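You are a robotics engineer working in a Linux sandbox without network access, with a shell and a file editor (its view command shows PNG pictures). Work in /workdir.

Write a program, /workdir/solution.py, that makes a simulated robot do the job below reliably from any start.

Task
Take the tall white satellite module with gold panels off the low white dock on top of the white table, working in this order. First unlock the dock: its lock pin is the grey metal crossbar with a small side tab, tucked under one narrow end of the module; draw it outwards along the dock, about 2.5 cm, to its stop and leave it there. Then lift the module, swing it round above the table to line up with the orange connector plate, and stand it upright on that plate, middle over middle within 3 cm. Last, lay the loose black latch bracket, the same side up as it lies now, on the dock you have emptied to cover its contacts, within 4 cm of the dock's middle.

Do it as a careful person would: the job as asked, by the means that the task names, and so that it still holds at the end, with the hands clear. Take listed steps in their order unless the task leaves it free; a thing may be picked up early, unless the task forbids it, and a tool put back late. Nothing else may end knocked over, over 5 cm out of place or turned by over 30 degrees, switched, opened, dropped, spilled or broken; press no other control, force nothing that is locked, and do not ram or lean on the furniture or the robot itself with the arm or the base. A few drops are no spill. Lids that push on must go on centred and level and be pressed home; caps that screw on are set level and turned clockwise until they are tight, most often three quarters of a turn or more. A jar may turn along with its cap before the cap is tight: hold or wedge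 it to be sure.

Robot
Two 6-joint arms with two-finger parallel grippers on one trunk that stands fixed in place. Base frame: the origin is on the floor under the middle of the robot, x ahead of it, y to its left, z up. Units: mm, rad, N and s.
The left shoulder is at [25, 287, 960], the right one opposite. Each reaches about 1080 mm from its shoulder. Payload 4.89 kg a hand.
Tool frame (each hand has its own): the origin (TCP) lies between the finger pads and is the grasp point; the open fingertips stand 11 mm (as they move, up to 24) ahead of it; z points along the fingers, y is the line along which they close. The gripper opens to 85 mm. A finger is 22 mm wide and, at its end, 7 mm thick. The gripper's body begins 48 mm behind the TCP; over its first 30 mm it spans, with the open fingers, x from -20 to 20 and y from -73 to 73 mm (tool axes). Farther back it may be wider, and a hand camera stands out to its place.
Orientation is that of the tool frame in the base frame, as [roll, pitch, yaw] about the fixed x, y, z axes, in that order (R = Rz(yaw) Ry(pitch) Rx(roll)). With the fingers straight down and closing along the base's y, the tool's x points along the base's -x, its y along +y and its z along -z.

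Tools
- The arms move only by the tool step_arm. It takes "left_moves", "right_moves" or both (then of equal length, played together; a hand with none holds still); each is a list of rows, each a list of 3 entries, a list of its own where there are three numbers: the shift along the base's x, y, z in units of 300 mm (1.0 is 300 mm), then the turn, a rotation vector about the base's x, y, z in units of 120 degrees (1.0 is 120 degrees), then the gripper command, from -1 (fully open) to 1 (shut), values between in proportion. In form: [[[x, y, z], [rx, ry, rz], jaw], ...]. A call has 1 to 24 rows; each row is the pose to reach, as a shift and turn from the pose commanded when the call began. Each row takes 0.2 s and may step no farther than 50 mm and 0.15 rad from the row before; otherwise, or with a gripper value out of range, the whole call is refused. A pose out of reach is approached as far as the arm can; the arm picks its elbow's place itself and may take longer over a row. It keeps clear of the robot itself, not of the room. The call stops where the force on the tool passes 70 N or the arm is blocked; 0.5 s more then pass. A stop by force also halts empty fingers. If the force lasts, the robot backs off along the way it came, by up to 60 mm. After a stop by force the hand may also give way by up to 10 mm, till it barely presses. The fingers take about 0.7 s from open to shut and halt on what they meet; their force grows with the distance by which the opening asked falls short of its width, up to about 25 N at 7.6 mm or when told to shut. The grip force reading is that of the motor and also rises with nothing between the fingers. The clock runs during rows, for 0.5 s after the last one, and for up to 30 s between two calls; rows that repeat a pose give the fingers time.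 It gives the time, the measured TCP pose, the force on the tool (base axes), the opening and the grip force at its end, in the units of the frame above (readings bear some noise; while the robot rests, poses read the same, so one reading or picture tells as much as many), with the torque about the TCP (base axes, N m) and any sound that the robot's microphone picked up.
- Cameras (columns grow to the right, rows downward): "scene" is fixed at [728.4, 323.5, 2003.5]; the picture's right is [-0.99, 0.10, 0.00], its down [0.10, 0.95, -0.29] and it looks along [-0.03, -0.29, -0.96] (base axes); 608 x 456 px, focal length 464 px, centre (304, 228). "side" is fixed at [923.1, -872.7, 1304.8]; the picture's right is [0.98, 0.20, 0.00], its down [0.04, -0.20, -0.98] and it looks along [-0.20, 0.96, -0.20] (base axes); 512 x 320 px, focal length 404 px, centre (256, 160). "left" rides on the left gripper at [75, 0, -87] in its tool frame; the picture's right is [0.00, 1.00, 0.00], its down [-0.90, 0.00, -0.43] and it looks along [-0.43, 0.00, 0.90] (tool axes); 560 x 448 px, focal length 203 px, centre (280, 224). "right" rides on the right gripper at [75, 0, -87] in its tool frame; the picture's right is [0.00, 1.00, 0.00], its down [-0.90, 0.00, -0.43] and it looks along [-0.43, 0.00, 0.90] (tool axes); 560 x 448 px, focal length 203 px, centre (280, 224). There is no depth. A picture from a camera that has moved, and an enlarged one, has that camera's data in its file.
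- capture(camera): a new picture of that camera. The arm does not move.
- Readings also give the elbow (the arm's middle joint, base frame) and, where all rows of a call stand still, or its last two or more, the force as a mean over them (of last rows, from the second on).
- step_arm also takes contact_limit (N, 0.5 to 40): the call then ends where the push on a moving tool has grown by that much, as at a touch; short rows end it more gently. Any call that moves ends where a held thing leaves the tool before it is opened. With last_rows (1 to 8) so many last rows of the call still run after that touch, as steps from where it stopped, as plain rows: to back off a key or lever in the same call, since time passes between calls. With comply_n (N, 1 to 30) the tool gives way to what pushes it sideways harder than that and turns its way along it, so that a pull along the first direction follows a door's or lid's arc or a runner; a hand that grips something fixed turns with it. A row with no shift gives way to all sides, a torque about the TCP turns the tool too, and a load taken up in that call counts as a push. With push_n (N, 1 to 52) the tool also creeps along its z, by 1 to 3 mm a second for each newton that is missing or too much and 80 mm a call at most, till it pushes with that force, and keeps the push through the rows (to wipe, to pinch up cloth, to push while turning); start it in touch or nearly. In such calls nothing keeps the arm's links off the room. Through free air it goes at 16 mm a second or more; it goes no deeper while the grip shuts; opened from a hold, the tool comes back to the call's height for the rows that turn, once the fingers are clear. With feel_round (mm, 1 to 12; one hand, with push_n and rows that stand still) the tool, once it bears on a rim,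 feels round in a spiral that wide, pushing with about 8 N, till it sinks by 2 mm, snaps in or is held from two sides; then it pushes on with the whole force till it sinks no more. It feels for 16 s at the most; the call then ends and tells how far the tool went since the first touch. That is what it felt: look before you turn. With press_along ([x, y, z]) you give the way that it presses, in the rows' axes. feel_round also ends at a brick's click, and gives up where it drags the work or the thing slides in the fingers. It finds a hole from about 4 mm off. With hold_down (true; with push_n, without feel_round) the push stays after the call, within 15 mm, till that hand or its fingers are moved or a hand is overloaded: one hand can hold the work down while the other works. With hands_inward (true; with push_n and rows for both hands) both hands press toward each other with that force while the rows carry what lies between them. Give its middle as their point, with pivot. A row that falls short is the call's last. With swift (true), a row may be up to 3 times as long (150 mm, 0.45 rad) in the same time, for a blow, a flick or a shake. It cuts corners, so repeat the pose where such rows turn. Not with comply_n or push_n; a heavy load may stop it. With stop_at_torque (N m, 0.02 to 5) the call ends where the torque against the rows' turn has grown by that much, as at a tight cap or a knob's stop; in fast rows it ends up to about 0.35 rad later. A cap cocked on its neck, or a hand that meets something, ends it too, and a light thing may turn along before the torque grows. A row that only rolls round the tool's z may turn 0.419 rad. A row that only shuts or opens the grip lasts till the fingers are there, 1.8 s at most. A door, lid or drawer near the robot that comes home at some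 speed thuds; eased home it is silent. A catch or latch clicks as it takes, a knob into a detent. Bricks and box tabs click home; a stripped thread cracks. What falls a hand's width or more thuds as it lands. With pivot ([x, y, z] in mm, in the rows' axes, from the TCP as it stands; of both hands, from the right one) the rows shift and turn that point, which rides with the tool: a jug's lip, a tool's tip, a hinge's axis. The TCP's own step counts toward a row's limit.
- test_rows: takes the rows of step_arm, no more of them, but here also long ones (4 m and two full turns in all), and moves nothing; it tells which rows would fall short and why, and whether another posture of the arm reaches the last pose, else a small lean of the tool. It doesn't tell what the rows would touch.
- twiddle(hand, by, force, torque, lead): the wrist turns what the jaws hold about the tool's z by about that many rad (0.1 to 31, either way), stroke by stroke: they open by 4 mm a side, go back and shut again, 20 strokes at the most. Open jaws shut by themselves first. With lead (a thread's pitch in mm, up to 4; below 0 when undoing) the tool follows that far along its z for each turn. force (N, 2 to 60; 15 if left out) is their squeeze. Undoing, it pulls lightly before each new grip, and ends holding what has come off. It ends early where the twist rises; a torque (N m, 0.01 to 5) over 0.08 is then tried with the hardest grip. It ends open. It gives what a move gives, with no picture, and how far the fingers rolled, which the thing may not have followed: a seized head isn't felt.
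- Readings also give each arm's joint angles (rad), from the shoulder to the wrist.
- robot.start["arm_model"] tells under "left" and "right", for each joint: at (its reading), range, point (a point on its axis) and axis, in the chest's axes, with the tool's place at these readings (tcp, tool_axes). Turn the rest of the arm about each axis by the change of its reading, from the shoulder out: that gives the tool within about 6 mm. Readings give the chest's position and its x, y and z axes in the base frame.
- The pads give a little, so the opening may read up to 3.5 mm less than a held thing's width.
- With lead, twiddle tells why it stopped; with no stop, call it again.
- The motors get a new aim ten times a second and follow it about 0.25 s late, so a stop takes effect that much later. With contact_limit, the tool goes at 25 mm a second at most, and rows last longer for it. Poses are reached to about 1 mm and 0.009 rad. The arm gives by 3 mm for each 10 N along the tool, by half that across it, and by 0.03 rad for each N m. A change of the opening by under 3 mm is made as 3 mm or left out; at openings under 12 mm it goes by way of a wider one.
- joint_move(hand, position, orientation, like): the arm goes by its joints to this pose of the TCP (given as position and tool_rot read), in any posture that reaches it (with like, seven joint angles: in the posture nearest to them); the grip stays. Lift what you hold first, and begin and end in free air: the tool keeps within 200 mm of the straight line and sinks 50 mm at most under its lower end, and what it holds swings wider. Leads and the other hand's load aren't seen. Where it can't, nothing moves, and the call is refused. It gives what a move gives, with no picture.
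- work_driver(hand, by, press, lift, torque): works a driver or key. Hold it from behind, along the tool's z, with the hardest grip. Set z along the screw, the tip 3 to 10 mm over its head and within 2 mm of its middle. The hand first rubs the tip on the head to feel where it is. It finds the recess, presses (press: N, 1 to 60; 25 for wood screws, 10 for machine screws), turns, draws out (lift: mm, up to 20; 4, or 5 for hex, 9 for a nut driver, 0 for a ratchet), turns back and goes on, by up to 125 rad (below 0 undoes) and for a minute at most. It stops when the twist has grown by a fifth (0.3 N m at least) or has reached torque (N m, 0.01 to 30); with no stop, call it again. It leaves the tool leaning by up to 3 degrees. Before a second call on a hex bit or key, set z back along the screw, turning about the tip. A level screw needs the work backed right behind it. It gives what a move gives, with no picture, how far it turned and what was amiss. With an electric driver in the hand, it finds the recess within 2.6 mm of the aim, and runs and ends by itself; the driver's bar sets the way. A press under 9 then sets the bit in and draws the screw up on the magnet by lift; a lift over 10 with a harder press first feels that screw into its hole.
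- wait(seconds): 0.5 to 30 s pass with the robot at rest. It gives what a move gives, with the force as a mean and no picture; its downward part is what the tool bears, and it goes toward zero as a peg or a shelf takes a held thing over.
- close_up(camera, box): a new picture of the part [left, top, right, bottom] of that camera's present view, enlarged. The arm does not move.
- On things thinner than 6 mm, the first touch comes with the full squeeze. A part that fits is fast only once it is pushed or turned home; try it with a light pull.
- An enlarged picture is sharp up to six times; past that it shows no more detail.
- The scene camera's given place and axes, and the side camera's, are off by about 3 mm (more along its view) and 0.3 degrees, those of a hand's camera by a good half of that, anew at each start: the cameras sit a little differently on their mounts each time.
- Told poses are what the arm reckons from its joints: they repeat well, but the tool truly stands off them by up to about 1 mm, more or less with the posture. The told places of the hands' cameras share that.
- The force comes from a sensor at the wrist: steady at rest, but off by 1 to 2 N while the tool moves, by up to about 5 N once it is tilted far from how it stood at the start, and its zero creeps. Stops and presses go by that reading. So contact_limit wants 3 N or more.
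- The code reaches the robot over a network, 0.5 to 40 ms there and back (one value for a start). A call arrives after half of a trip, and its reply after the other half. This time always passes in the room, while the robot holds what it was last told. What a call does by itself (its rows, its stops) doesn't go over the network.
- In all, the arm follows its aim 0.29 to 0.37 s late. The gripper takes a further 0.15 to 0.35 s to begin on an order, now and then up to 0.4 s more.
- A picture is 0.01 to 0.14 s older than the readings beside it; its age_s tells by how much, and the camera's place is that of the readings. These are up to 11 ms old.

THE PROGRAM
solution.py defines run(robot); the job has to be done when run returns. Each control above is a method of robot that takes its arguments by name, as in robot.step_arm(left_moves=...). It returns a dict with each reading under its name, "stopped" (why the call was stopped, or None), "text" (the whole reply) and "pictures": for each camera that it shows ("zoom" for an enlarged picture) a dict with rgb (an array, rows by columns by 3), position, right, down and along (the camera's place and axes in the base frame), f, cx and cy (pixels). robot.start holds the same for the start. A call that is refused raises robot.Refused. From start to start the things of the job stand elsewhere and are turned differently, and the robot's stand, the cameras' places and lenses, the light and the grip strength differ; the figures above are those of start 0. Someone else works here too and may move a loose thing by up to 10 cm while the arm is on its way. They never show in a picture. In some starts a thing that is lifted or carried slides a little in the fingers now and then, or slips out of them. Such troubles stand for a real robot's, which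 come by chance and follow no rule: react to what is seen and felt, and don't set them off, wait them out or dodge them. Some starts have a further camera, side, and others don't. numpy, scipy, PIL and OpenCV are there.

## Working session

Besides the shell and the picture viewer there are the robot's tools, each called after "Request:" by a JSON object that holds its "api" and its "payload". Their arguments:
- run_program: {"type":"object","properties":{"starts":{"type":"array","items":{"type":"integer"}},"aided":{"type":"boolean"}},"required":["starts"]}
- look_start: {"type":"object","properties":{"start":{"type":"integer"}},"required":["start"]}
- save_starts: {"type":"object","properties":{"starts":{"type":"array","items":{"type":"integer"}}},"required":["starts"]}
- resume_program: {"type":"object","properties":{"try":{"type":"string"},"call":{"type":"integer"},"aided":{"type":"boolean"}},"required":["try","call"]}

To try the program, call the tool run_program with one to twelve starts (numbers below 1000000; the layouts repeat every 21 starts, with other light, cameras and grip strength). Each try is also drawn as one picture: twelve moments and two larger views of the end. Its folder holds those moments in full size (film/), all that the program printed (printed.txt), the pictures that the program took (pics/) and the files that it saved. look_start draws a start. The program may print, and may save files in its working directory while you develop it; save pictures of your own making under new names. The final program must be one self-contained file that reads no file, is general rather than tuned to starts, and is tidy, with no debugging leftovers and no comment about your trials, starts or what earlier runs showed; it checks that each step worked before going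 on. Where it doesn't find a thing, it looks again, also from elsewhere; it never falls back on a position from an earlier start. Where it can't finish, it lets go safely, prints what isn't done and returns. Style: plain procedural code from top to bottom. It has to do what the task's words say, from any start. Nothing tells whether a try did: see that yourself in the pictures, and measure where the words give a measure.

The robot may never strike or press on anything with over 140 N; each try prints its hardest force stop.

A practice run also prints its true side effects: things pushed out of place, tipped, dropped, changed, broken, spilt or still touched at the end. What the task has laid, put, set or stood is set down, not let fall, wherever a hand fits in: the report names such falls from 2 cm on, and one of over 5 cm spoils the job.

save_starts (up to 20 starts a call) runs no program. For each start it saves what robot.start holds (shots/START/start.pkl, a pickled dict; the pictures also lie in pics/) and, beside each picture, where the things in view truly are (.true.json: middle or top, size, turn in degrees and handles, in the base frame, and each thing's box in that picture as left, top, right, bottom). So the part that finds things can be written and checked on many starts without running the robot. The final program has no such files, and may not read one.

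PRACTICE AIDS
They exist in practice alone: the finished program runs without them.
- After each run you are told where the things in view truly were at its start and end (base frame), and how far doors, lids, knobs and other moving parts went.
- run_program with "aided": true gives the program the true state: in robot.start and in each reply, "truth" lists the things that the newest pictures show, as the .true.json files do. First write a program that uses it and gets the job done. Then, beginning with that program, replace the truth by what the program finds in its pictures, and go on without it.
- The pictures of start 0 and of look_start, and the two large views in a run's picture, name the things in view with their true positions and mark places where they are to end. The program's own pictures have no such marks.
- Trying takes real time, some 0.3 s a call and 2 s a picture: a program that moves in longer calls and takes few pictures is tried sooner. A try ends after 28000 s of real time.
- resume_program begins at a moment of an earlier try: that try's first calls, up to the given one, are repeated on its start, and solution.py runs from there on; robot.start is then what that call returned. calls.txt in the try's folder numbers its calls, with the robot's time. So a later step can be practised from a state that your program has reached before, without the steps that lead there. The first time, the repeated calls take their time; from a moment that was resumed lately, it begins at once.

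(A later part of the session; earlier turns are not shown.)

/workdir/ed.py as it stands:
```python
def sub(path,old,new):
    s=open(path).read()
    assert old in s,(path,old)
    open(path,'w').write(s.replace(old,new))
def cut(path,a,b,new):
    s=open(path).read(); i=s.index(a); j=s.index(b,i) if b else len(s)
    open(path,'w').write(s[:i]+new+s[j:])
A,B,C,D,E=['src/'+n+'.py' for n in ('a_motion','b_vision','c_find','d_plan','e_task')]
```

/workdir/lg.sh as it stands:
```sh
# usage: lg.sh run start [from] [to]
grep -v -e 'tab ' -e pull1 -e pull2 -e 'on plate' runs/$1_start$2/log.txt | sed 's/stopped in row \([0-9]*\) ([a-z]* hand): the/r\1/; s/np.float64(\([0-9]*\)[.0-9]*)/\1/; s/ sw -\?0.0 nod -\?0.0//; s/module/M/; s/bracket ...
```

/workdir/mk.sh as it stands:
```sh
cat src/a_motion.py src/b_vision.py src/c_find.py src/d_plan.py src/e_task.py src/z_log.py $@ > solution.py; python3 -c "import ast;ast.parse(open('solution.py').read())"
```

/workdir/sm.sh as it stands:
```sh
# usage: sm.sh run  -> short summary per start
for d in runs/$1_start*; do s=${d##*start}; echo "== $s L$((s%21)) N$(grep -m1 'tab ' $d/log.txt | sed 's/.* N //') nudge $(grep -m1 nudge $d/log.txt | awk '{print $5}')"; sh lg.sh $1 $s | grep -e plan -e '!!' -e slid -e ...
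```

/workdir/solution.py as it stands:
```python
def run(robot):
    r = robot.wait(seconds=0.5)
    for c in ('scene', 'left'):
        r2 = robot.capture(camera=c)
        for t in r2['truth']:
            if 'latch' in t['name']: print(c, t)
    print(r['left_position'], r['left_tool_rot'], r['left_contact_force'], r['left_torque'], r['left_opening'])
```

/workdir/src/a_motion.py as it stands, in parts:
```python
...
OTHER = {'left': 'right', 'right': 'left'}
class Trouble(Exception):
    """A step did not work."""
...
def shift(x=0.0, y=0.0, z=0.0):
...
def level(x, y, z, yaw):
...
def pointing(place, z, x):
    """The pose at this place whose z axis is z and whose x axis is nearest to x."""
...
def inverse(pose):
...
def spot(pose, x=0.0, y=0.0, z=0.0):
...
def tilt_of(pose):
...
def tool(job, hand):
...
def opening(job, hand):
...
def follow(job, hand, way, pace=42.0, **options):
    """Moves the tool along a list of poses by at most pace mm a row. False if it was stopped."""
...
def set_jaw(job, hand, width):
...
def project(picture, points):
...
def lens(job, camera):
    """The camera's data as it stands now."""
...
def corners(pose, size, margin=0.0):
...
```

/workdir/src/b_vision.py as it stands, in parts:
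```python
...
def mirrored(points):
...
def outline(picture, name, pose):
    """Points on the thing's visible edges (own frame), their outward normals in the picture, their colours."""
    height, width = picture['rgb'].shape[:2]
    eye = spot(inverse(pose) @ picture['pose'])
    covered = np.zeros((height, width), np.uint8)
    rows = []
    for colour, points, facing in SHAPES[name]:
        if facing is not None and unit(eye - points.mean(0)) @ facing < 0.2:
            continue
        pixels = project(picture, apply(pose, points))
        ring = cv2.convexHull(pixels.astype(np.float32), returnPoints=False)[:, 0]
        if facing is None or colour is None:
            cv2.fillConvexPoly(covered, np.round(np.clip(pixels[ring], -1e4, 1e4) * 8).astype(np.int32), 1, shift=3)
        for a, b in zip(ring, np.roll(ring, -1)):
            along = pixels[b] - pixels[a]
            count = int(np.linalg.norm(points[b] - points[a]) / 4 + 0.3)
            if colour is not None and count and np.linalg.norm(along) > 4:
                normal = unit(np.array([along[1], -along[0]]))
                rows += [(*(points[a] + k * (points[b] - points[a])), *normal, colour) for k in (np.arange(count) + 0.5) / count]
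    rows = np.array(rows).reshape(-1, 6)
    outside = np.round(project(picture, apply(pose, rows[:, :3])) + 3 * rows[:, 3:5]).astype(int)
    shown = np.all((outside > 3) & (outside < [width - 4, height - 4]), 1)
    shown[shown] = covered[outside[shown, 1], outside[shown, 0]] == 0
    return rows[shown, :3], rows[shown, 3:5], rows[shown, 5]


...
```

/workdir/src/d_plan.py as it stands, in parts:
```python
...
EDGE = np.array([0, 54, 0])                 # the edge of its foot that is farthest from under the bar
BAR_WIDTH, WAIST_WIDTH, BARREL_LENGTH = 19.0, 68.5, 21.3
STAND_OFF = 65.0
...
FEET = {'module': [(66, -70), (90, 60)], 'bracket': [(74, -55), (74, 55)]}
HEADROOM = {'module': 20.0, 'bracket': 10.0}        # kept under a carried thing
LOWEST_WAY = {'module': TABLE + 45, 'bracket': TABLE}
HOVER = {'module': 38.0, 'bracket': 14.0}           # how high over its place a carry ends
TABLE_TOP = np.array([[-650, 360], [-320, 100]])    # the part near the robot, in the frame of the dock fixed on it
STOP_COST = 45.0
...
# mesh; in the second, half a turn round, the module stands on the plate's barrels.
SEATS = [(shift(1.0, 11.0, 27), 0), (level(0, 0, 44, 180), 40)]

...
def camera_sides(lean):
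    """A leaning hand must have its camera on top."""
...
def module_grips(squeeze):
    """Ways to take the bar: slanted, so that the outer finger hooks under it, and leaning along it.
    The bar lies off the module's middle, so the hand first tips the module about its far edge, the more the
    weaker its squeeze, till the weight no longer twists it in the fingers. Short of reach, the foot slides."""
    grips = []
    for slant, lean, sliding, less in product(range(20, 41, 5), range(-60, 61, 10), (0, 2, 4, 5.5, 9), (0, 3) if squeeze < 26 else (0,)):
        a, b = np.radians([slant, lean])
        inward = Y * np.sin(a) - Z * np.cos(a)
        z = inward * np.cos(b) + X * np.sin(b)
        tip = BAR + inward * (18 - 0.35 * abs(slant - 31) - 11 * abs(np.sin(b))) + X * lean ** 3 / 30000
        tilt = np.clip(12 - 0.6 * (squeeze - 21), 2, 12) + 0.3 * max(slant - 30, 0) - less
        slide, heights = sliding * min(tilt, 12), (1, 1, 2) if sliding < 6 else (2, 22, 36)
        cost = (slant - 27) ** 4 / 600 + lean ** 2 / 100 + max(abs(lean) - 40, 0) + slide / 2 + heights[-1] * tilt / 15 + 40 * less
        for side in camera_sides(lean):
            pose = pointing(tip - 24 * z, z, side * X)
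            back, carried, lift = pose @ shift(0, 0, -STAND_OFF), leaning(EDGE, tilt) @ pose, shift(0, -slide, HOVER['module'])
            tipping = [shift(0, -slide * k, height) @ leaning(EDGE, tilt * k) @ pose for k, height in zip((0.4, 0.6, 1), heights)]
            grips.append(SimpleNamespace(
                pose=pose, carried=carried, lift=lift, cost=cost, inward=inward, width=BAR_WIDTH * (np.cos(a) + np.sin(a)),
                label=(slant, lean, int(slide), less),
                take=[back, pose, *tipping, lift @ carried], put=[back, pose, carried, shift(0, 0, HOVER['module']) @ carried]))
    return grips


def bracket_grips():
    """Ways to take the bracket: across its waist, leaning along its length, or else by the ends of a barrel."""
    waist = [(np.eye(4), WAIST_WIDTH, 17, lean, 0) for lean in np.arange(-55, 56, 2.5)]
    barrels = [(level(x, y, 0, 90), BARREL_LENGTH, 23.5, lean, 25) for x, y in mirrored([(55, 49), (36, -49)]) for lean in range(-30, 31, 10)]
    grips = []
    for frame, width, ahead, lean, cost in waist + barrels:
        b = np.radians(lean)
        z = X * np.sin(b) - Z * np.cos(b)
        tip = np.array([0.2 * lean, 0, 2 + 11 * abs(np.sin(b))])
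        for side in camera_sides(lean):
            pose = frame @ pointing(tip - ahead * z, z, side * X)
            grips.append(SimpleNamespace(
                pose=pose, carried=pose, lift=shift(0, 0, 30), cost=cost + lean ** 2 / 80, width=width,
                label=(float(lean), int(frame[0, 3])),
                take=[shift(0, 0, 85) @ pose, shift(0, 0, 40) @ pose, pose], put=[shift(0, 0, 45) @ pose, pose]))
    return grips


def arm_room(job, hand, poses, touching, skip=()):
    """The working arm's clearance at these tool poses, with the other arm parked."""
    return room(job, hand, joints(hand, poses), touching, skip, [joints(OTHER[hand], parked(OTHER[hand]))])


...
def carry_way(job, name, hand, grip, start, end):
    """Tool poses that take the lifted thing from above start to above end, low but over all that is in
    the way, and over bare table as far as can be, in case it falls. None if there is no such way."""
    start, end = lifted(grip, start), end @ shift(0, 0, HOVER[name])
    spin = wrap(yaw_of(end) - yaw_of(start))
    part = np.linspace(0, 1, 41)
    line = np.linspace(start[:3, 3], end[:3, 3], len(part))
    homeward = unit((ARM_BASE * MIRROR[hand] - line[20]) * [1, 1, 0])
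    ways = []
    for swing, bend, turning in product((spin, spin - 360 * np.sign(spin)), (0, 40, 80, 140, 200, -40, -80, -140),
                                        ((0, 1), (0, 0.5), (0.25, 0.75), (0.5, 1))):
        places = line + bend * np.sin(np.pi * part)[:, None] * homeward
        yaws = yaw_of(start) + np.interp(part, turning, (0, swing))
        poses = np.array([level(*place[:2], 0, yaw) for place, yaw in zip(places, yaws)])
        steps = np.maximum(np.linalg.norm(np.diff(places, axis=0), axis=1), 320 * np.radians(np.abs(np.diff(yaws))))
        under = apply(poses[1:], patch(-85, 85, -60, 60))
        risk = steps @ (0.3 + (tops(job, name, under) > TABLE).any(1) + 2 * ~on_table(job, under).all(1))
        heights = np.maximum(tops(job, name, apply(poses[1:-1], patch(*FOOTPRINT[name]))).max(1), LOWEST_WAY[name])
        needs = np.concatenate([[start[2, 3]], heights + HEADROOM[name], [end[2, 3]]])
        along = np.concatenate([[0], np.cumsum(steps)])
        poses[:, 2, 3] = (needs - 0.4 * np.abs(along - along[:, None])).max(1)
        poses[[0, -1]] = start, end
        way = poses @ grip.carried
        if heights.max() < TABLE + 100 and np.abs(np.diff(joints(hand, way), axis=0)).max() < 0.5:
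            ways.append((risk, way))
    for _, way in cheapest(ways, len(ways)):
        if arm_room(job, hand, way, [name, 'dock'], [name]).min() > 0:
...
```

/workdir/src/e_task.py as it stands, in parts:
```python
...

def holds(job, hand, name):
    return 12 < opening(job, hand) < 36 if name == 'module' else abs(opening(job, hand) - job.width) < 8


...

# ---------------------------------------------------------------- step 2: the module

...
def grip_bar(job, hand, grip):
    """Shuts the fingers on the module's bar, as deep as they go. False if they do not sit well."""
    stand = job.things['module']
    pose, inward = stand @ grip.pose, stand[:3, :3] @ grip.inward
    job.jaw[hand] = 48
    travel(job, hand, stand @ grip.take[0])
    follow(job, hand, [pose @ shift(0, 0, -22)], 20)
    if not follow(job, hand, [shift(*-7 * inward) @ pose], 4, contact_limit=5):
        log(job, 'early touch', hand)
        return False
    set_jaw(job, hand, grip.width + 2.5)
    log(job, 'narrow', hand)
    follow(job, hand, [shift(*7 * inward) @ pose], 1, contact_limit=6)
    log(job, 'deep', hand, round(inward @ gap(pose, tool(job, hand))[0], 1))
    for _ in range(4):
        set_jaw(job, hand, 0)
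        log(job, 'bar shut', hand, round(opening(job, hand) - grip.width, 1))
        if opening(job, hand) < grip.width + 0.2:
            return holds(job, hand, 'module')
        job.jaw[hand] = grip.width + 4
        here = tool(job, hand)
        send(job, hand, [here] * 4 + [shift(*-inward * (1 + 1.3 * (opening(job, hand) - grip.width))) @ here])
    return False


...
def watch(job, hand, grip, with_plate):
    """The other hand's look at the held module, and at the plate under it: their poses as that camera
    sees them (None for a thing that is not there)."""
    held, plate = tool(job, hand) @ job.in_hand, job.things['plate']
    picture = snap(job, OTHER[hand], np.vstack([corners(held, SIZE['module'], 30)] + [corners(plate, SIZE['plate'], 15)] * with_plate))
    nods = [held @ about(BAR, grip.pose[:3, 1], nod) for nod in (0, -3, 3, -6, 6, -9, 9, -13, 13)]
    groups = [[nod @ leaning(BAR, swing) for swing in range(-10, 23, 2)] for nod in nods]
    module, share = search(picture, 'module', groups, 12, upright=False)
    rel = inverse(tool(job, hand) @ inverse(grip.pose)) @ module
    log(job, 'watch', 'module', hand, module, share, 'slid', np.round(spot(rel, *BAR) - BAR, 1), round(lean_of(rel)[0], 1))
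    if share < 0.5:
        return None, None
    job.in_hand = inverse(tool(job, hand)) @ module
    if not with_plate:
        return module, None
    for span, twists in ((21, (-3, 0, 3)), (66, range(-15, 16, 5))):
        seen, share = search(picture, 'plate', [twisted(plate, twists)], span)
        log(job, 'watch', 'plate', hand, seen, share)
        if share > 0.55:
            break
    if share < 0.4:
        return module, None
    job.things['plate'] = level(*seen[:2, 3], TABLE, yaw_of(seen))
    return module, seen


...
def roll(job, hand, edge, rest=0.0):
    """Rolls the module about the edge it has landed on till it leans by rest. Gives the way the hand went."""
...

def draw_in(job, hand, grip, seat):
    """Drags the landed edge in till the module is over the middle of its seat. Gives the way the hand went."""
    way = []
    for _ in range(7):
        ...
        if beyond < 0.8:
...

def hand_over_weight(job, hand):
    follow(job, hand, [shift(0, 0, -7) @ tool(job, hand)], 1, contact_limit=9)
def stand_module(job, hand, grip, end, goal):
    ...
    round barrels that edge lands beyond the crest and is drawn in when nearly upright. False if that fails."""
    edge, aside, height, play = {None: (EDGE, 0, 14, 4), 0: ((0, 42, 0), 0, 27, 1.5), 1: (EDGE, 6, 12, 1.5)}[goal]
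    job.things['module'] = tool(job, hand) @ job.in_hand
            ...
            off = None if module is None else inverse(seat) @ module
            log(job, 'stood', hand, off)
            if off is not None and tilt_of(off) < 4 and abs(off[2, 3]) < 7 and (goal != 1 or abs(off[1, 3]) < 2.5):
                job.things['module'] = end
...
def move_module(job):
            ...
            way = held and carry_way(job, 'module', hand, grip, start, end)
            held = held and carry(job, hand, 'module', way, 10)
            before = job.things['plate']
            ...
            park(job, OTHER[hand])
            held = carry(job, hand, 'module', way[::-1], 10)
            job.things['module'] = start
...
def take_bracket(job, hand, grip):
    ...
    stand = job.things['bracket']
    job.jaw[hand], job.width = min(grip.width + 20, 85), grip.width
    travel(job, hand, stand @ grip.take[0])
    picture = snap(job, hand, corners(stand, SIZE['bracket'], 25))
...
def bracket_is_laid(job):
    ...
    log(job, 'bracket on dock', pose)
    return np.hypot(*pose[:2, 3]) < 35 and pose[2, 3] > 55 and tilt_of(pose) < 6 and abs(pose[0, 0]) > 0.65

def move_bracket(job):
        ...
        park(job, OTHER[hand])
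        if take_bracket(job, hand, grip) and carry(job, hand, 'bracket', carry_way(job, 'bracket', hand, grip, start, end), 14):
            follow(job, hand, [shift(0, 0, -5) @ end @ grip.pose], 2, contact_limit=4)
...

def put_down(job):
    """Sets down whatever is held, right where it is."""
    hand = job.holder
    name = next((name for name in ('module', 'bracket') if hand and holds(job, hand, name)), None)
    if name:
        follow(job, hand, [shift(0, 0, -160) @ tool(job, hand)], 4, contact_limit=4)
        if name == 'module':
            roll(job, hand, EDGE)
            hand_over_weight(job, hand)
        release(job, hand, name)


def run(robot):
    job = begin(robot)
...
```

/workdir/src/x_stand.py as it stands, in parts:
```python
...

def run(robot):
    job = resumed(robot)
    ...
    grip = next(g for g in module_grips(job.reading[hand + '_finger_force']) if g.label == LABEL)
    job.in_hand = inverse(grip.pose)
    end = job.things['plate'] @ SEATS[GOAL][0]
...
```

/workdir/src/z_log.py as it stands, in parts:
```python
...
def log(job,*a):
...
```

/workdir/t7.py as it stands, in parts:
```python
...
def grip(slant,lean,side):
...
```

View /workdir/v/m.png

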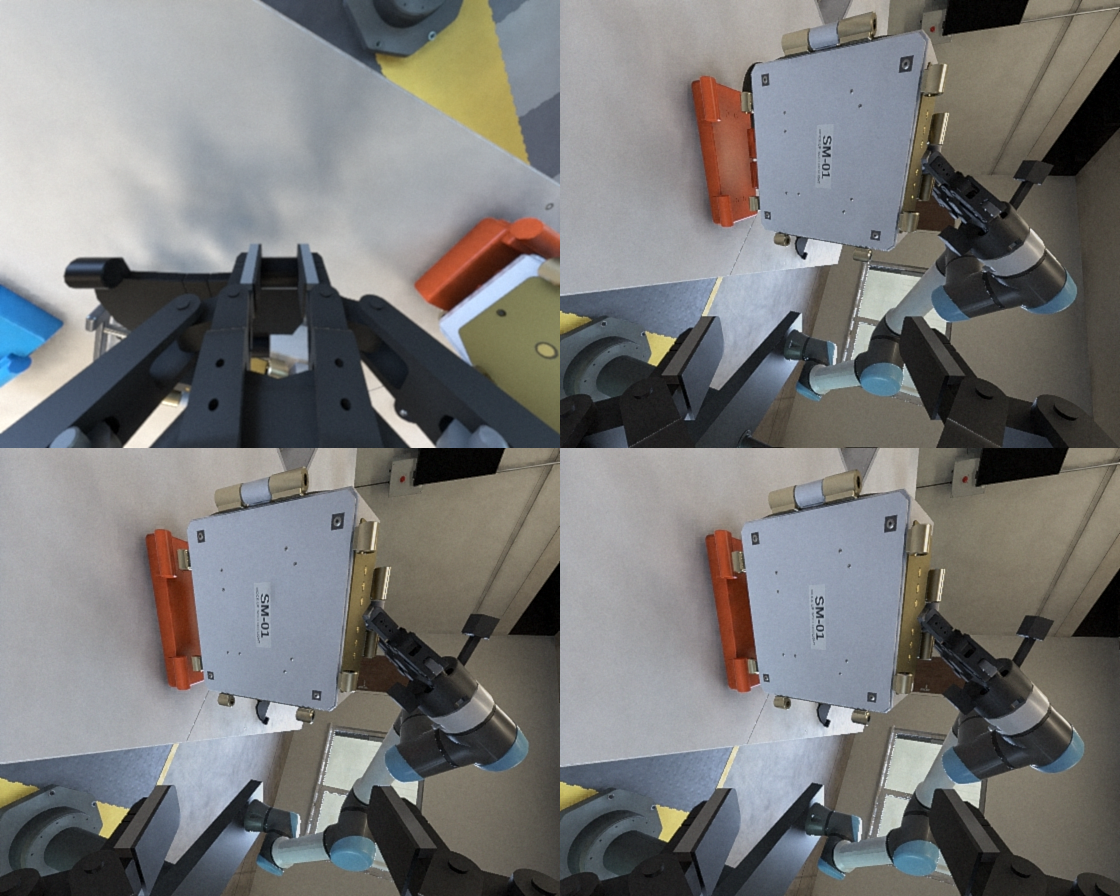

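```bash
cd /workdir && grep -h laid runs/060_start*/log.txt | cut -c1-60; python3 - <<'EOF'
from ed import *
import re
# hidden mask
sub(B,"""    covered = np.zeros((height, width), np.uint8)
    rows = []
""","""    covered = np.zeros((height, width), np.uint8)
    if 'in_front' in picture:
        cv2.fillConvexPoly(covered, cv2.convexHull(project(picture, picture['in_front']).astype(np.int32)), 1)
    rows = []
""")
sub(E,"""    for span, twists in ((21, (-3, 0, 3)), (66, range(-15, 16, 5))):""","""    picture['in_front'] = corners(module, (215, 112, 250))
    for span, twists in ((21, (-3, 0, 3)), (66, range(-15, 16, 5))):""")
sub(E,"""        if share > 0.55:
            break
    if share < 0.4:""","""        if share > 0.65:
            break
    if share < 0.45:""")
sub(D,"(level(0, 0, 44, 180), 40)","(level(0, 0, 44.5, 180), 40)")
cut(E,"def draw_in(","def hand_over_weight",'''def beyond(job, hand, seat, module):
    """How far the module's landed edge lies outside its place. As the edge rests on the seat, any
    height that is seen between the two is an error along the line of sight, and is taken out."""
    edge = spot(inverse(seat) @ module, *EDGE)
    sight = edge - spot(inverse(seat) @ lens(job, OTHER[hand])['pose'])
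    return edge[1] - edge[2] * sight[1] / sight[2] - EDGE[1]


def draw_in(job, hand, grip, seat):
    """Drags the landed edge in till the module is over the middle of its seat. Gives the way the hand went."""
    way = []
    for _ in range(7):
        module = watch(job, hand, grip, False)[0]
        step = 0 if module is None else beyond(job, hand, seat, module) - 0.6
        log(job, 'beyond', hand, round(step + 0.6, 1), np.round(spot(inverse(seat) @ module, *EDGE) - EDGE, 1))
        if step < 0.8:
            break
        way.append(shift(*-min(step, 3) * seat[:3, 1]) @ tool(job, hand))
        follow(job, hand, way[-1:], 1.5)
    return way


''')
sub(E,"""            log(job, 'stood', hand, off)
            if off is not None and tilt_of(off) < 4 and abs(off[2, 3]) < 7 and (goal != 1 or abs(off[1, 3]) < 2.5):""",
"""            log(job, 'stood', hand, off, beyond(job, hand, seat, module))
            standing_well = off is not None and tilt_of(off) < 4 and abs(off[2, 3]) < 7
            if standing_well and (goal != 1 or abs(beyond(job, hand, seat, module)) < 2.5):""")
sub(E,"1: (EDGE, 6, 12, 1.5)}","1: (EDGE, 7, 12, 1.5)}")
# headroom per grip
sub(D,"""HEADROOM = {'module': 20.0, 'bracket': 10.0}        # kept under a carried thing
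""","")
sub(D,"""HOVER = {'module': 38.0, 'bracket': 14.0}           # how high over its place a carry ends
""","""HOVER = 38.0                            # how high over its place the module's carry begins and ends
""")
s=open(D).read().replace("HOVER['module']","HOVER").replace("HOVER[name]","grip.hover").replace("HEADROOM[name]","grip.headroom"); open(D,'w').write(s)
sub(D,"label=(slant, lean, int(slide), less),","label=(slant, lean, int(slide), less),\n                hover=HOVER, headroom=20,")
cut(D,'def bracket_grips','def arm_room','''def bracket_grips():
    """Ways to take the bracket: across its waist, leaning along its length, or else by the ends of one
    of its barrels, from which it sags."""
    waist = [(np.eye(4), WAIST_WIDTH, 17, lean, 0) for lean in np.arange(-55, 56, 2.5)]
    barrels = [(level(x, y, 0, 90), BARREL_LENGTH, 23.5, lean, 22) for x, y in mirrored([(55, 49), (36, -49)]) for lean in range(-30, 31, 10)]
    grips = []
    for frame, width, ahead, lean, sag in waist + barrels:
        b = np.radians(lean)
        z = X * np.sin(b) - Z * np.cos(b)
        tip = np.array([0.2 * lean, 0, 2 + 11 * abs(np.sin(b))])
        for side in camera_sides(lean):
            pose = frame @ pointing(tip - ahead * z, z, side * X)
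            grips.append(SimpleNamespace(
                pose=pose, carried=pose, lift=shift(0, 0, 30), cost=1.4 * sag + lean ** 2 / 80, width=width, hover=14 + sag, headroom=10 + sag,
                label=(float(lean), int(frame[0, 3])),
                take=[shift(0, 0, 85) @ pose, shift(0, 0, 40) @ pose, pose], put=[shift(0, 0, 45) @ pose, pose]))
    return grips


''')
cut(E,"def holds(","# ---------------------------------------------------------------- step 2",'''def open_for(job, hand, name, grip):
    """Readies the hand for a grip: its fingers open as it travels."""
    job.load, job.width = name, grip.width
    job.jaw[hand] = min(grip.width + 22, 85)


def holds(job, hand):
    return abs(opening(job, hand) - job.width) < 9


def carry(job, hand, way, pace, **options):
    """Moves the held thing. False if it has left the fingers."""
    if not follow(job, hand, way, pace, **options) and holds(job, hand):
        raise Trouble(f'the arm was stopped while carrying the {job.load}')
    return holds(job, hand)


def transfer(job, hand, way):
    """Carries the held thing along its way, and on higher up if it touches something. False if it has left the fingers."""
    if follow(job, hand, way, 10, contact_limit=15) or not holds(job, hand):
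        return holds(job, hand)
    log(job, 'blocked', hand)
    here = tool(job, hand)
    rest = way[np.linalg.norm(spot(way) - spot(here), axis=1).argmin():]
    return carry(job, hand, shift(0, 0, 25) @ np.array([here, *rest]), 10, contact_limit=15)


def release(job, hand):
    """Lets go and backs away."""
    set_jaw(job, hand, min(job.width + 22, 85))
    job.holder = None
    here = tool(job, hand)
    follow(job, hand, [here @ shift(0, 0, -STAND_OFF) if job.load == 'module' else shift(0, 0, 45) @ here], 15)


''')
s=open(E).read()
s=s.replace("held = held and carry(job, hand, 'module', way, 10)","held = held and transfer(job, hand, way)")
s=s.replace("held = carry(job, hand, 'module', way[::-1], 10)","held = transfer(job, hand, way[::-1])")
s=s.replace("carry(job, hand, 'bracket', carry_way(job, 'bracket', hand, grip, start, end), 14)","transfer(job, hand, carry_way(job, 'bracket', hand, grip, start, end))")
s=re.sub(r"(holds|carry|release)\(job, hand, '(module|bracket)'",r"\1(job, hand",s)
s=s.replace("    job.jaw[hand] = 48\n    travel","    open_for(job, hand, 'module', grip)\n    travel")
s=s.replace("    job.jaw[hand], job.width = min(grip.width + 20, 85), grip.width\n","    open_for(job, hand, 'bracket', grip)\n")
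s=s.replace("np.hypot(*pose[:2, 3]) < 35 and pose[2, 3] > 55 and tilt_of(pose) < 6 and abs(pose[0, 0]) > 0.65","np.hypot(*pose[:2, 3]) < 27 and pose[2, 3] > 55 and tilt_of(pose) < 6 and abs(pose[0, 0]) > 0.75")
open(E,'w').write(s)
cut(E,"def put_down(","def run(",'''def put_down(job):
    """Sets down whatever is held, right where it is."""
    hand = job.holder
    if hand and holds(job, hand):
        follow(job, hand, [shift(0, 0, -160) @ tool(job, hand)], 4, contact_limit=4)
        if job.load == 'module':
            roll(job, hand, EDGE)
            hand_over_weight(job, hand)
    if hand:
        release(job, hand)


''')
s=open('src/x_stand.py').read()
s=re.sub(r"(holds|carry|release)\(job, hand, '(module|bracket)'",r"\1(job, hand",s).replace("    job.in_hand = inverse","    job.load, job.width = 'module', grip.width\n    job.in_hand = inverse")
open('src/x_stand.py','w').write(s)
EOF
sh mk.sh; python3 -m pyflakes solution.py 2>/dev/null; grep -n "holds(\|carry(\|release(" solution.py | wc -l; grep -n "holds(job, hand, \|release(job, hand, " solution.py
```

```text
261s laid right [-0.1 -0.2  2.1] | F[-1, 0, 2] op 22.0 N 23.
234s laid left [-0.3  0.3  4.3] | F[0, 0, 1] op 22.0 N 41.8 
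187s laid right [ 0.3 -0.2 -0.6] | F[-1, -4, 3] op 68.0 N 21
217s laid right [ 0.   0.  -0.8] | F[0, 0, 3] op 22.1 N 36.3
240s laid right [-0.2  0.7  0.5] | F[1, 0, 0] op 22.1 N 28.0
270s laid right [-0.4  0.2  1.2] | F[0, 0, 1] op 68.4 N 22.0
392s laid right [0.1 0.3 0.6] | F[-1, 0, 1] op 68.4 N 25.4 s
260s laid right [-0.1 -0.1  0.6] | F[0, 0, 1] op 68.5 N 22.8
313s laid right [-0.1  0.3 -0.1] | F[-1, 0, 2] op 22.0 N 24.
244s laid right [ 0.2 -0.1  0.5] | F[0, 0, 2] op 68.4 N 41.0
281s laid right [ 0.3 -0.5  0.3] | F[0, 0, 2] op 68.5 N 22.1
19
```

Request:
{"api": "run_program", "payload": {"starts": [344,349,370,371,362,363,364,365,366,367,368,369]}}

```text
start 344: the program ran to its end; ended at 181 s after 79 calls; force stops 0; side effects: none; picture: runs/062_start344/film.png
truly, at the start (base frame, mm): corner dock lock pin middle [932.0, 183.0, 985.0], slid to 26.0 (shut 0.0, open 26.0); satellite module middle [915.0, 247.0, 1100.0], turned -62.0 degrees; spare connector plate middle [585.0, 409.0, 942.0], turned -67.0 degrees; small latch bracket middle [732.0, 95.0, 930.0], turned 163.0 degrees; corner dock middle [915.0, 247.0, 956.0], turned -62.0 degrees
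truly, at the end (base frame, mm): corner dock lock pin middle [944.0, 160.0, 985.0], slid to -0.0 (shut 0.0, open 26.0); satellite module middle [595.0, 411.0, 1072.0], turned -67.0 degrees; spare connector plate middle [585.0, 409.0, 942.0], turned -67.0 degrees; small latch bracket middle [913.0, 244.0, 1005.0], turned 118.0 degrees; corner dock middle [915.0, 247.0, 956.0], turned -62.0 degrees
truly, parts that move: corner dock lock pin slides from 0 (shut) to 26 (open) mm: 26 at the start, -0 to 26 on the way, -0 at the end; corner dock contact block slides from 0 (shut) to 3 (open) mm: -0 at the start, -0 to -0 on the way, -0 at the end

start 349: the program ran to its end; ended at 208 s after 92 calls; force stops 0; side effects: none; picture: runs/062_start349/film.png
truly, at the start (base frame, mm): corner dock lock pin middle [789.0, -529.0, 985.0], slid to 26.0 (shut 0.0, open 26.0); satellite module middle [822.0, -472.0, 1100.0], turned -107.0 degrees; spare connector plate middle [870.0, 78.0, 942.0], turned -178.0 degrees; small latch bracket middle [653.0, -285.0, 930.0], turned 127.0 degrees; corner dock middle [822.0, -472.0, 956.0], turned -107.0 degrees
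truly, at the end (base frame, mm): corner dock lock pin middle [781.0, -554.0, 985.0], slid to -0.0 (shut 0.0, open 26.0); satellite module middle [870.0, 77.0, 1089.0], turned 2.0 degrees; spare connector plate middle [870.0, 78.0, 942.0], turned -178.0 degrees; small latch bracket middle [824.0, -473.0, 1005.0], turned 73.0 degrees; corner dock middle [822.0, -472.0, 956.0], turned -107.0 degrees
truly, parts that move: corner dock lock pin slides from 0 (shut) to 26 (open) mm: 26 at the start, -0 to 26 on the way, -0 at the end; corner dock contact block slides from 0 (shut) to 3 (open) mm: -0 at the start, -0 to -0 on the way, -0 at the end

start 370: the program ran to its end; ended at 57 s after 39 calls; force stops 0; side effects: none; picture: runs/062_start370/film.png
truly, at the start (base frame, mm): corner dock lock pin middle [789.0, -529.0, 985.0], slid to 26.0 (shut 0.0, open 26.0); satellite module middle [822.0, -472.0, 1100.0], turned -107.0 degrees; spare connector plate middle [870.0, 78.0, 942.0], turned -178.0 degrees; small latch bracket middle [653.0, -285.0, 930.0], turned 127.0 degrees; corner dock middle [822.0, -472.0, 956.0], turned -107.0 degrees
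truly, at the end (base frame, mm): corner dock lock pin middle [789.0, -529.0, 985.0], slid to 26.0 (shut 0.0, open 26.0); satellite module middle [822.0, -472.0, 1100.0], turned -107.0 degrees; spare connector plate middle [870.0, 78.0, 942.0], turned -178.0 degrees; small latch bracket middle [653.0, -285.0, 930.0], turned 127.0 degrees; corner dock middle [822.0, -472.0, 956.0], turned -107.0 degrees
truly, parts that move: corner dock lock pin slides from 0 (shut) to 26 (open) mm: 26 at the start, 26 to 26 on the way, 26 at the end
Stopped: the lock pin is not drawn to its stop. Not done: unlock the dock; stand the module on the plate; lay the bracket on the dock; check that the module still stands on the plate

start 371: the program ran to its end; ended at 180 s after 83 calls; force stops 0; side effects: none; picture: runs/062_start371/film.png
truly, at the start (base frame, mm): corner dock lock pin middle [860.0, -600.0, 985.0], slid to 26.0 (shut 0.0, open 26.0); satellite module middle [893.0, -542.0, 1100.0], turned -107.0 degrees; spare connector plate middle [853.0, 0.0, 942.0], turned 137.0 degrees; small latch bracket middle [682.0, -434.0, 930.0], turned 137.0 degrees; corner dock middle [893.0, -542.0, 956.0], turned -107.0 degrees
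truly, at the end (base frame, mm): corner dock lock pin middle [852.0, -625.0, 985.0], slid to -0.0 (shut 0.0, open 26.0); satellite module middle [852.0, 1.0, 1089.0], turned -43.0 degrees; spare connector plate middle [853.0, 0.0, 942.0], turned 137.0 degrees; small latch bracket middle [895.0, -541.0, 1005.0], turned 73.0 degrees; corner dock middle [893.0, -542.0, 956.0], turned -107.0 degrees
truly, parts that move: corner dock lock pin slides from 0 (shut) to 26 (open) mm: 26 at the start, -0 to 26 on the way, -0 at the end; corner dock contact block slides from 0 (shut) to 3 (open) mm: -0 at the start, -0 to -0 on the way, -0 at the end

start 362: the program ran to its end; ended at 177 s after 77 calls; force stops 0; side effects: none; picture: runs/062_start362/film.png
truly, at the start (base frame, mm): corner dock lock pin middle [832.0, 383.0, 985.0], slid to 26.0 (shut 0.0, open 26.0); satellite module middle [815.0, 447.0, 1100.0], turned -62.0 degrees; spare connector plate middle [474.0, 581.0, 942.0], turned -52.0 degrees; small latch bracket middle [717.0, 267.0, 930.0], turned 67.0 degrees; corner dock middle [815.0, 447.0, 956.0], turned -62.0 degrees
truly, at the end (base frame, mm): corner dock lock pin middle [844.0, 360.0, 985.0], slid to -0.0 (shut 0.0, open 26.0); satellite module middle [482.0, 586.0, 1072.0], turned -52.0 degrees; spare connector plate middle [474.0, 581.0, 942.0], turned -53.0 degrees; small latch bracket middle [815.0, 447.0, 1005.0], turned 117.0 degrees; corner dock middle [815.0, 447.0, 956.0], turned -62.0 degrees
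truly, parts that move: corner dock lock pin slides from 0 (shut) to 26 (open) mm: 26 at the start, -0 to 26 on the way, -0 at the end; corner dock contact block slides from 0 (shut) to 3 (open) mm: -0 at the start, -0 to -0 on the way, -0 at the end

start 363: the program ran to its end; ended at 307 s after 119 calls; force stops 0; side effects: none; picture: runs/062_start363/film.png
truly, at the start (base frame, mm): corner dock lock pin middle [860.0, -246.0, 985.0], slid to 26.0 (shut 0.0, open 26.0); satellite module middle [892.0, -189.0, 1100.0], turned -107.0 degrees; spare connector plate middle [700.0, 91.0, 942.0], turned -30.0 degrees; small latch bracket middle [692.0, -188.0, 930.0], turned -34.0 degrees; corner dock middle [892.0, -189.0, 956.0], turned -107.0 degrees
truly, at the end (base frame, mm): corner dock lock pin middle [852.0, -271.0, 985.0], slid to -0.0 (shut 0.0, open 26.0); satellite module middle [702.0, 101.0, 1072.0], turned -30.0 degrees; spare connector plate middle [699.0, 91.0, 942.0], turned -30.0 degrees; small latch bracket middle [894.0, -189.0, 1005.0], turned 72.0 degrees; corner dock middle [892.0, -189.0, 956.0], turned -107.0 degrees
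truly, parts that move: corner dock lock pin slides from 0 (shut) to 26 (open) mm: 26 at the start, -0 to 26 on the way, -0 at the end; corner dock contact block slides from 0 (shut) to 3 (open) mm: -0 at the start, -0 to 1.5 on the way, -0 at the end

start 364: the program ran to its end; ended at 305 s after 145 calls; force stops 0; side effects: none; picture: runs/062_start364/film.png
truly, at the start (base frame, mm): corner dock lock pin middle [789.0, -529.0, 985.0], slid to 26.0 (shut 0.0, open 26.0); satellite module middle [822.0, -472.0, 1100.0], turned -107.0 degrees; spare connector plate middle [813.0, 3.0, 942.0], turned -110.0 degrees; small latch bracket middle [632.0, -398.0, 930.0], turned -21.0 degrees; corner dock middle [822.0, -472.0, 956.0], turned -107.0 degrees
truly, at the end (base frame, mm): corner dock lock pin middle [781.0, -554.0, 985.0], slid to -0.0 (shut 0.0, open 26.0); satellite module middle [825.0, -4.0, 1072.0], turned -109.0 degrees; spare connector plate middle [813.0, 3.0, 942.0], turned -110.0 degrees; small latch bracket middle [821.0, -469.0, 1005.0], turned 72.0 degrees; corner dock middle [822.0, -472.0, 956.0], turned -107.0 degrees
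truly, parts that move: corner dock lock pin slides from 0 (shut) to 26 (open) mm: 26 at the start, -0 to 26 on the way, -0 at the end; corner dock contact block slides from 0 (shut) to 3 (open) mm: -0 at the start, -0 to 1.5 on the way, -0 at the end

start 365: the program ran to its end; ended at 178 s after 77 calls; force stops 0; side effects: none; picture: runs/062_start365/film.png
truly, at the start (base frame, mm): corner dock lock pin middle [932.0, 183.0, 985.0], slid to 26.0 (shut 0.0, open 26.0); satellite module middle [915.0, 247.0, 1100.0], turned -62.0 degrees; spare connector plate middle [585.0, 409.0, 942.0], turned -67.0 degrees; small latch bracket middle [732.0, 95.0, 930.0], turned 163.0 degrees; corner dock middle [915.0, 247.0, 956.0], turned -62.0 degrees
truly, at the end (base frame, mm): corner dock lock pin middle [944.0, 160.0, 985.0], slid to -0.0 (shut 0.0, open 26.0); satellite module middle [602.0, 415.0, 1072.0], turned -67.0 degrees; spare connector plate middle [585.0, 409.0, 942.0], turned -67.0 degrees; small latch bracket middle [916.0, 246.0, 1005.0], turned 117.0 degrees; corner dock middle [915.0, 247.0, 956.0], turned -62.0 degrees
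truly, parts that move: corner dock lock pin slides from 0 (shut) to 26 (open) mm: 26 at the start, -0 to 26 on the way, -0 at the end; corner dock contact block slides from 0 (shut) to 3 (open) mm: -0 at the start, -0 to -0 on the way, -0 at the end

start 366: the program ran to its end; ended at 205 s after 85 calls; force stops 0; side effects: none; picture: runs/062_start366/film.png
truly, at the start (base frame, mm): corner dock lock pin middle [859.0, -459.0, 985.0], slid to 26.0 (shut 0.0, open 26.0); satellite module middle [892.0, -401.0, 1100.0], turned -107.0 degrees; spare connector plate middle [774.0, 88.0, 942.0], turned -81.0 degrees; small latch bracket middle [680.0, -312.0, 930.0], turned -23.0 degrees; corner dock middle [892.0, -401.0, 956.0], turned -107.0 degrees
truly, at the end (base frame, mm): corner dock lock pin middle [852.0, -483.0, 985.0], slid to -0.0 (shut 0.0, open 26.0); satellite module middle [786.0, 89.0, 1072.0], turned -80.0 degrees; spare connector plate middle [774.0, 88.0, 942.0], turned -81.0 degrees; small latch bracket middle [891.0, -404.0, 1005.0], turned 72.0 degrees; corner dock middle [892.0, -401.0, 956.0], turned -107.0 degrees
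truly, parts that move: corner dock lock pin slides from 0 (shut) to 26 (open) mm: 26 at the start, -0 to 26 on the way, -0 at the end; corner dock contact block slides from 0 (shut) to 3 (open) mm: -0 at the start, -0 to -0 on the way, -0 at the end

start 367: the program ran to its end; ended at 288 s after 117 calls; force stops 0; side effects: none; picture: runs/062_start367/film.png
truly, at the start (base frame, mm): corner dock lock pin middle [930.0, -105.0, 985.0], slid to 26.0 (shut 0.0, open 26.0); satellite module middle [963.0, -47.0, 1100.0], turned -107.0 degrees; spare connector plate middle [855.0, 360.0, 942.0], turned -119.0 degrees; small latch bracket middle [800.0, 28.0, 930.0], turned -154.0 degrees; corner dock middle [963.0, -47.0, 956.0], turned -107.0 degrees
truly, at the end (base frame, mm): corner dock lock pin middle [922.0, -130.0, 985.0], slid to -0.0 (shut 0.0, open 26.0); satellite module middle [863.0, 353.0, 1072.0], turned -119.0 degrees; spare connector plate middle [855.0, 360.0, 942.0], turned -119.0 degrees; small latch bracket middle [963.0, -48.0, 1005.0], turned -105.0 degrees; corner dock middle [963.0, -47.0, 956.0], turned -107.0 degrees
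truly, parts that move: corner dock lock pin slides from 0 (shut) to 26 (open) mm: 26 at the start, -0 to 26 on the way, -0 at the end; corner dock contact block slides from 0 (shut) to 3 (open) mm: -0 at the start, -0 to 2.1 on the way, -0 at the end

start 368: the program ran to its end; ended at 175 s after 75 calls; force stops 0; side effects: none; picture: runs/062_start368/film.png
truly, at the start (base frame, mm): corner dock lock pin middle [733.0, 18.0, 985.0], slid to 26.0 (shut 0.0, open 26.0); satellite module middle [797.0, 35.0, 1100.0], turned -152.0 degrees; spare connector plate middle [903.0, 341.0, 942.0], turned -127.0 degrees; small latch bracket middle [559.0, 158.0, 930.0], turned 162.0 degrees; corner dock middle [797.0, 35.0, 956.0], turned -152.0 degrees; connector plate middle [597.0, -230.0, 942.0], turned -92.0 degrees
truly, at the end (base frame, mm): corner dock lock pin middle [710.0, 6.0, 985.0], slid to -0.0 (shut 0.0, open 26.0); satellite module middle [911.0, 330.0, 1072.0], turned -127.0 degrees; spare connector plate middle [902.0, 340.0, 942.0], turned -127.0 degrees; small latch bracket middle [794.0, 36.0, 1005.0], turned 28.0 degrees; corner dock middle [797.0, 35.0, 956.0], turned -152.0 degrees
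truly, parts that move: corner dock lock pin slides from 0 (shut) to 26 (open) mm: 26 at the start, -0 to 26 on the way, -0 at the end; corner dock contact block slides from 0 (shut) to 3 (open) mm: -0 at the start, -0 to -0 on the way, -0 at the end

start 369: the program ran to its end; ended at 612 s after 206 calls; force stops 0; side effects: module tipped; module was dropped, not set down; satellite module was let fall 8 cm into its place; picture: runs/062_start369/film.png
truly, at the start (base frame, mm): corner dock lock pin middle [859.0, -317.0, 985.0], slid to 26.0 (shut 0.0, open 26.0); satellite module middle [892.0, -260.0, 1100.0], turned -107.0 degrees; spare connector plate middle [740.0, 139.0, 942.0], turned 145.0 degrees; small latch bracket middle [739.0, -189.0, 930.0], turned -122.0 degrees; corner dock middle [892.0, -260.0, 956.0], turned -107.0 degrees
truly, at the end (base frame, mm): corner dock lock pin middle [852.0, -342.0, 985.0], slid to -0.0 (shut 0.0, open 26.0); satellite module middle [757.0, 272.0, 999.0], turned -33.0 degrees; spare connector plate middle [713.0, 112.0, 945.0], turned 133.0 degrees; small latch bracket middle [739.0, -189.0, 930.0], turned -122.0 degrees; corner dock middle [892.0, -260.0, 956.0], turned -107.0 degrees
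truly, parts that move: corner dock lock pin slides from 0 (shut) to 26 (open) mm: 26 at the start, -0 to 26 on the way, -0 at the end; corner dock contact block slides from 0 (shut) to 3 (open) mm: -0 at the start, -0 to -0 on the way, -0 at the end
Stopped: the module was not found. Not done: stand the module on the plate; lay the bracket on the dock; check that the module still stands on the plate
```

```bash
cd /workdir && sh sm.sh 062; cut -c1-170 runs/062_start370/log.txt; sh lg.sh 062 369 | grep -v 'watch plate' | sed 's/| F\[\([^]]*\)\].*/\1/' | sed -n '5,45p' | cut -c1-130
```

```text
== 344 L8 N21.0  nudge 5.06
42s plan (10, [('l', (25, 30, 0, 0))]) 0 ; 96s wL 1.00 slid [-0.9  2.1 -5.3] -2.50; 126s plan (30, [('l', (0.0, 55))]) 10 ; 
== 349 L13 N25.0  nudge 4.74
40s plan (57, [('r', (30, 40, 0, 0))]) 1 ; 104s wR 1.00 slid [-2.7 -0.9  2.3] -1.70; 152s plan (0, [('r', (0.0, 0))]) 10 ; 
== 362 L5 N25.1  nudge 5.07
41s plan (1, [('l', (25, 0, 0, 0))]) 0 ; 89s wL 0.67 slid [ 3.5  3.2 -0.3] -0.50; 126s plan (0, [('l', (0.0, 0))]) 10 ; 
== 363 L6 N21.9  nudge 5.19
43s plan (65, [('r', (30, -30, 0, 0)), ('r', (30, 10, 0, 0))]) None ; 97s wR 0.90 slid [-3.   5.7 -6.7] 6.10; 128s plan (2, [('r', (30, 10, 0, 0))]) 0 ; 183s wR 0.97 slid [-1.3  2.2 -7.9] 6.30; 222s plan (0, [('r', (7.5, 0))]) 10 ; 
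== 364 L7 N22.7  nudge 5.31
41s plan (5, [('r', (30, -20, 0, 0))]) 0 ; 100s wR 1.00 slid [-0.6  2.2  0.8] -1.70; 130s plan (0, [('r', (0.0, 0))]) 10 ; 150s    !! R 0.40 r5 held thing L the tool; the commanded pose is now the measured one [-0.2   0.24  1.76  2. ; 164s plan (0, [('r', (0.0, 0))]) 10 ; 180s    !! R 0.10 r5 held thing L the tool; the commanded pose is now the measured one [-0.2   0.24  1.76  2. ; 191s plan (0, [('r', (-2.5, 0))]) 10 ; 227s plan (0, [('r', (2.5, 0))]) 10 ; 246s    !! R 0.90 r5 held thing L the tool; the commanded pose is now the measured one [-0.22  0.35  1.62  2.0; 261s plan (0, [('r', (2.5, 0))]) 10 ; 
== 365 L8 N28.4  nudge 4.79
41s plan (5, [('l', (30, 20, 0, 0))]) 0 ; 89s wL 0.94 slid [-1.8  6.9 -9.8] 10.70; 126s plan (30, [('l', (0.0, 55))]) 10 ; 
== 366 L9 N33.8  nudge 4.98
39s plan (0, [('r', (30, 0, 0, 0))]) 0 ; 96s wR 1.00 slid [-0.9 -0.3  0.3] -1.60; 128s plan (0, [('r', (0.0, 0))]) 10 ; 
== 367 L10 N37.5  nudge 4.99
47s plan (68, [('r', (30, -30, 11, 0)), ('l', (25, 0, 0, 0))]) None ; 95s wR 1.00 slid [ 0.8  1.9 -1.7] -1.10; 126s plan (0, [('l', (30, 0, 0, 0))]) 0 ; 189s wL 0.96 slid [ 0.4  4.7 -1.2] -1.70; 224s plan (41, [('r', (20.0, 36))]) 3 ; 
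== 368 L11 N22.1  nudge 4.83
40s plan (5, [('l', (30, -20, 0, 0))]) 0 ; 87s wL 0.80 slid [-2.2  3.4 -5.7] 7.80; 125s plan (0, [('l', (0.0, 0))]) 10 ; 
== 369 L12 N26.5  nudge 4.87
41s plan (104, [('r', (30, -10, 0, 0)), ('r', (30, 30, 0, 0))]) None ; 89s    !! R r18 held thing L the tool ; 110s plan (108, [('r', (30, -20, 0, 0)), ('r', (30, 30, 0, 0))]) None ; 182s wR 0.93 slid [ 0.1  7.  -4.1] 10.50; 207s plan (50, [('r', (30, 30, 0, 0))]) 1 ; 269s wR 0.86 slid [-2.8 -0.4 -0. ] 0.80; 357s    !! R 33.60 r6 held thing L the tool; the commanded pose is now the measured one [ 0.64  0.64  0.87  2.; 466s inspect askew M L  0.25; 559s inspect askew M L  0.27; 563s inspect askew M L  0.25; 610s STOPPED the M was not found; 
== 370 L13 N23.9  nudge 
13s inspect askew M R  0.69; 54s STOPPED the lock pin is not drawn to its stop; 
== 371 L14 N40.9  nudge 5.03
41s plan (40, [('r', (30, 0, 0, 0))]) 1 ; 96s wR 0.97 slid [ 0.1 -0.4 -0.7] -1.60; 134s plan (0, [('r', (0.0, 0))]) 10 ; 
5s sighting module scene [816.8 -471.8 947.0 yaw -107.4 sw -0.0 nod -0.0] 0.97
5s sighting plate scene [863.9 76.8 920.0 yaw -178.6 sw -0.0 nod -0.0] 0.97
5s sighting bracket scene [649.0 -285.9 920.0 yaw 127.0 sw -0.0 nod -0.0] 0.86
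13s inspect module right [814.9 -463.3 933.6 yaw -107.3 sw 14.7 nod 3.4] 0.29
13s inspect askew module right [767.5 -455.5 968.5 yaw -113.9 sw 13.9 nod -0.6] 0.69
22s tab right | F[1, 1, 2] op 0.0 N 23.9 
32s tab right | F[2, 0, 2] op 0.0 N 25.6 
41s tab right | F[1, 1, 2] op 0.0 N 25.6 
51s tab right | F[1, 1, 2] op 0.0 N 26.0 
54s STOPPED the lock pin is not drawn to its stop
37s inspect M R [891.2 -261.2 975.5 yaw -107.3 sw 0.2 nod -0.2] 1.00
41s sighting plate scene [738.0 137.3 920.0 yaw 144.9] 0.93
41s plan (104, [('r', (30, -10, 0, 0)), ('r', (30, 30, 0, 0))]) None [633.1 -316.7 920.0 yaw -37.3]
80s narrow R -1, 2, 0
84s deep R 1.20 -2, 2, 1
85s bar shut R -0.30 -1, 2, 3
89s    !! R r18 held thing L the tool -1, 2, 0
89s release R -1, 2, 0
97s sighting M scene [910.1 -269.0 975.0 yaw -104.8] 0.87
106s inspect M R [910.9 -267.2 975.3 yaw -104.5 sw 0.2 nod -0.1] 1.00
110s sighting plate scene [738.0 137.3 920.0 yaw 144.9] 0.93
110s plan (108, [('r', (30, -20, 0, 0)), ('r', (30, 30, 0, 0))]) None [633.1 -316.7 920.0 yaw -37.3]
150s narrow R -1, 2, 0
154s deep R 1.40 -2, 3, 0
155s bar shut R -0.30 -4, 2, 3
182s watch M R [604.9 -341.8 964.4 yaw -36.8 sw 19.0 nod 1.7] 0.93 slid [ 0.1  7.  -4.1] 10.50
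182s miss R [  8.2  40.  -10.6] -0.50 0, 2, -13
184s watch M R [636.5 -314.6 953.5 yaw -36.8 sw 19.0 nod 1.7] 0.92 slid [-0.1  7.6 -4.3] 10.50
184s miss R [-0.5 -0.8  0.3] -0.50 -1, 1, -13
187s touch R 5.80 0, 2, -12
187s watch M R [635.9 -315.2 942.5 yaw -36.7 sw 19.4 nod 1.6] 0.92 slid [-0.2  8.9 -7.5] 10.60
192s rolled R 0, 1, -2
194s watch M R [632.8 -318.5 922.5 yaw -37.0 sw 0.2 nod 0.1] 1.00 slid [-0.7  9.6 -8.4] 11.40
194s stood R [0.8 -1.6 2.5 yaw 0.4 sw 0.2 nod 0.1] -4.24 -1, 2, -2
194s release R -1, 2, -2
204s inspect M R [632.6 -322.6 918.6 yaw -36.6 sw 0.2 nod -0.2] 0.94
207s sighting plate scene [738.0 137.3 920.0 yaw 144.9] 0.92
207s plan (50, [('r', (30, 30, 0, 0))]) 1 [738.0 137.3 964.5 yaw -35.1]
225s narrow R -2, 2, 0
229s deep R 1.20 -1, 1, 1
230s bar shut R -0.30 -2, 0, 4
269s watch M R [740.4 130.6 1010.5 yaw -36.5 sw 9.6 nod -1.8] 0.86 slid [-2.8 -0.4 -0. ] 0.80
269s miss R [ -8.2  11.6 -21.5] 1.20 -1, 1, -14
272s watch M R [740.3 143.9 989.1 yaw -35.2 sw 9.6 nod -1.8] 0.94 slid [-3.3 -1.  -0.1] 0.70
272s miss R [ 0.8  0.8 -0.3] 0.00 -1, 1, -14
277s touch R -0.70 0, 1, -12
277s watch M R [741.0 146.4 975.9 yaw -35.1 sw 9.1 nod -1.6] 0.98 slid [-3.1 -1.  -0.3] 0.50
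280s rolled R -1, 3, -10
280s watch M R [740.4 145.8 968.6 yaw -34.8 sw 2.5 nod -0.1] 0.99 slid [-3.2 -1.2 -0.2] 0.50
280s beyond R 9.30 [-2.4  8.6  0.6] -1, 3, -10
281s watch M R [739.7 143.7 968.5 yaw -34.8 sw 2.5 nod -0.1] 1.00 slid [-3.4 -0.7  0.1] 0.60
```

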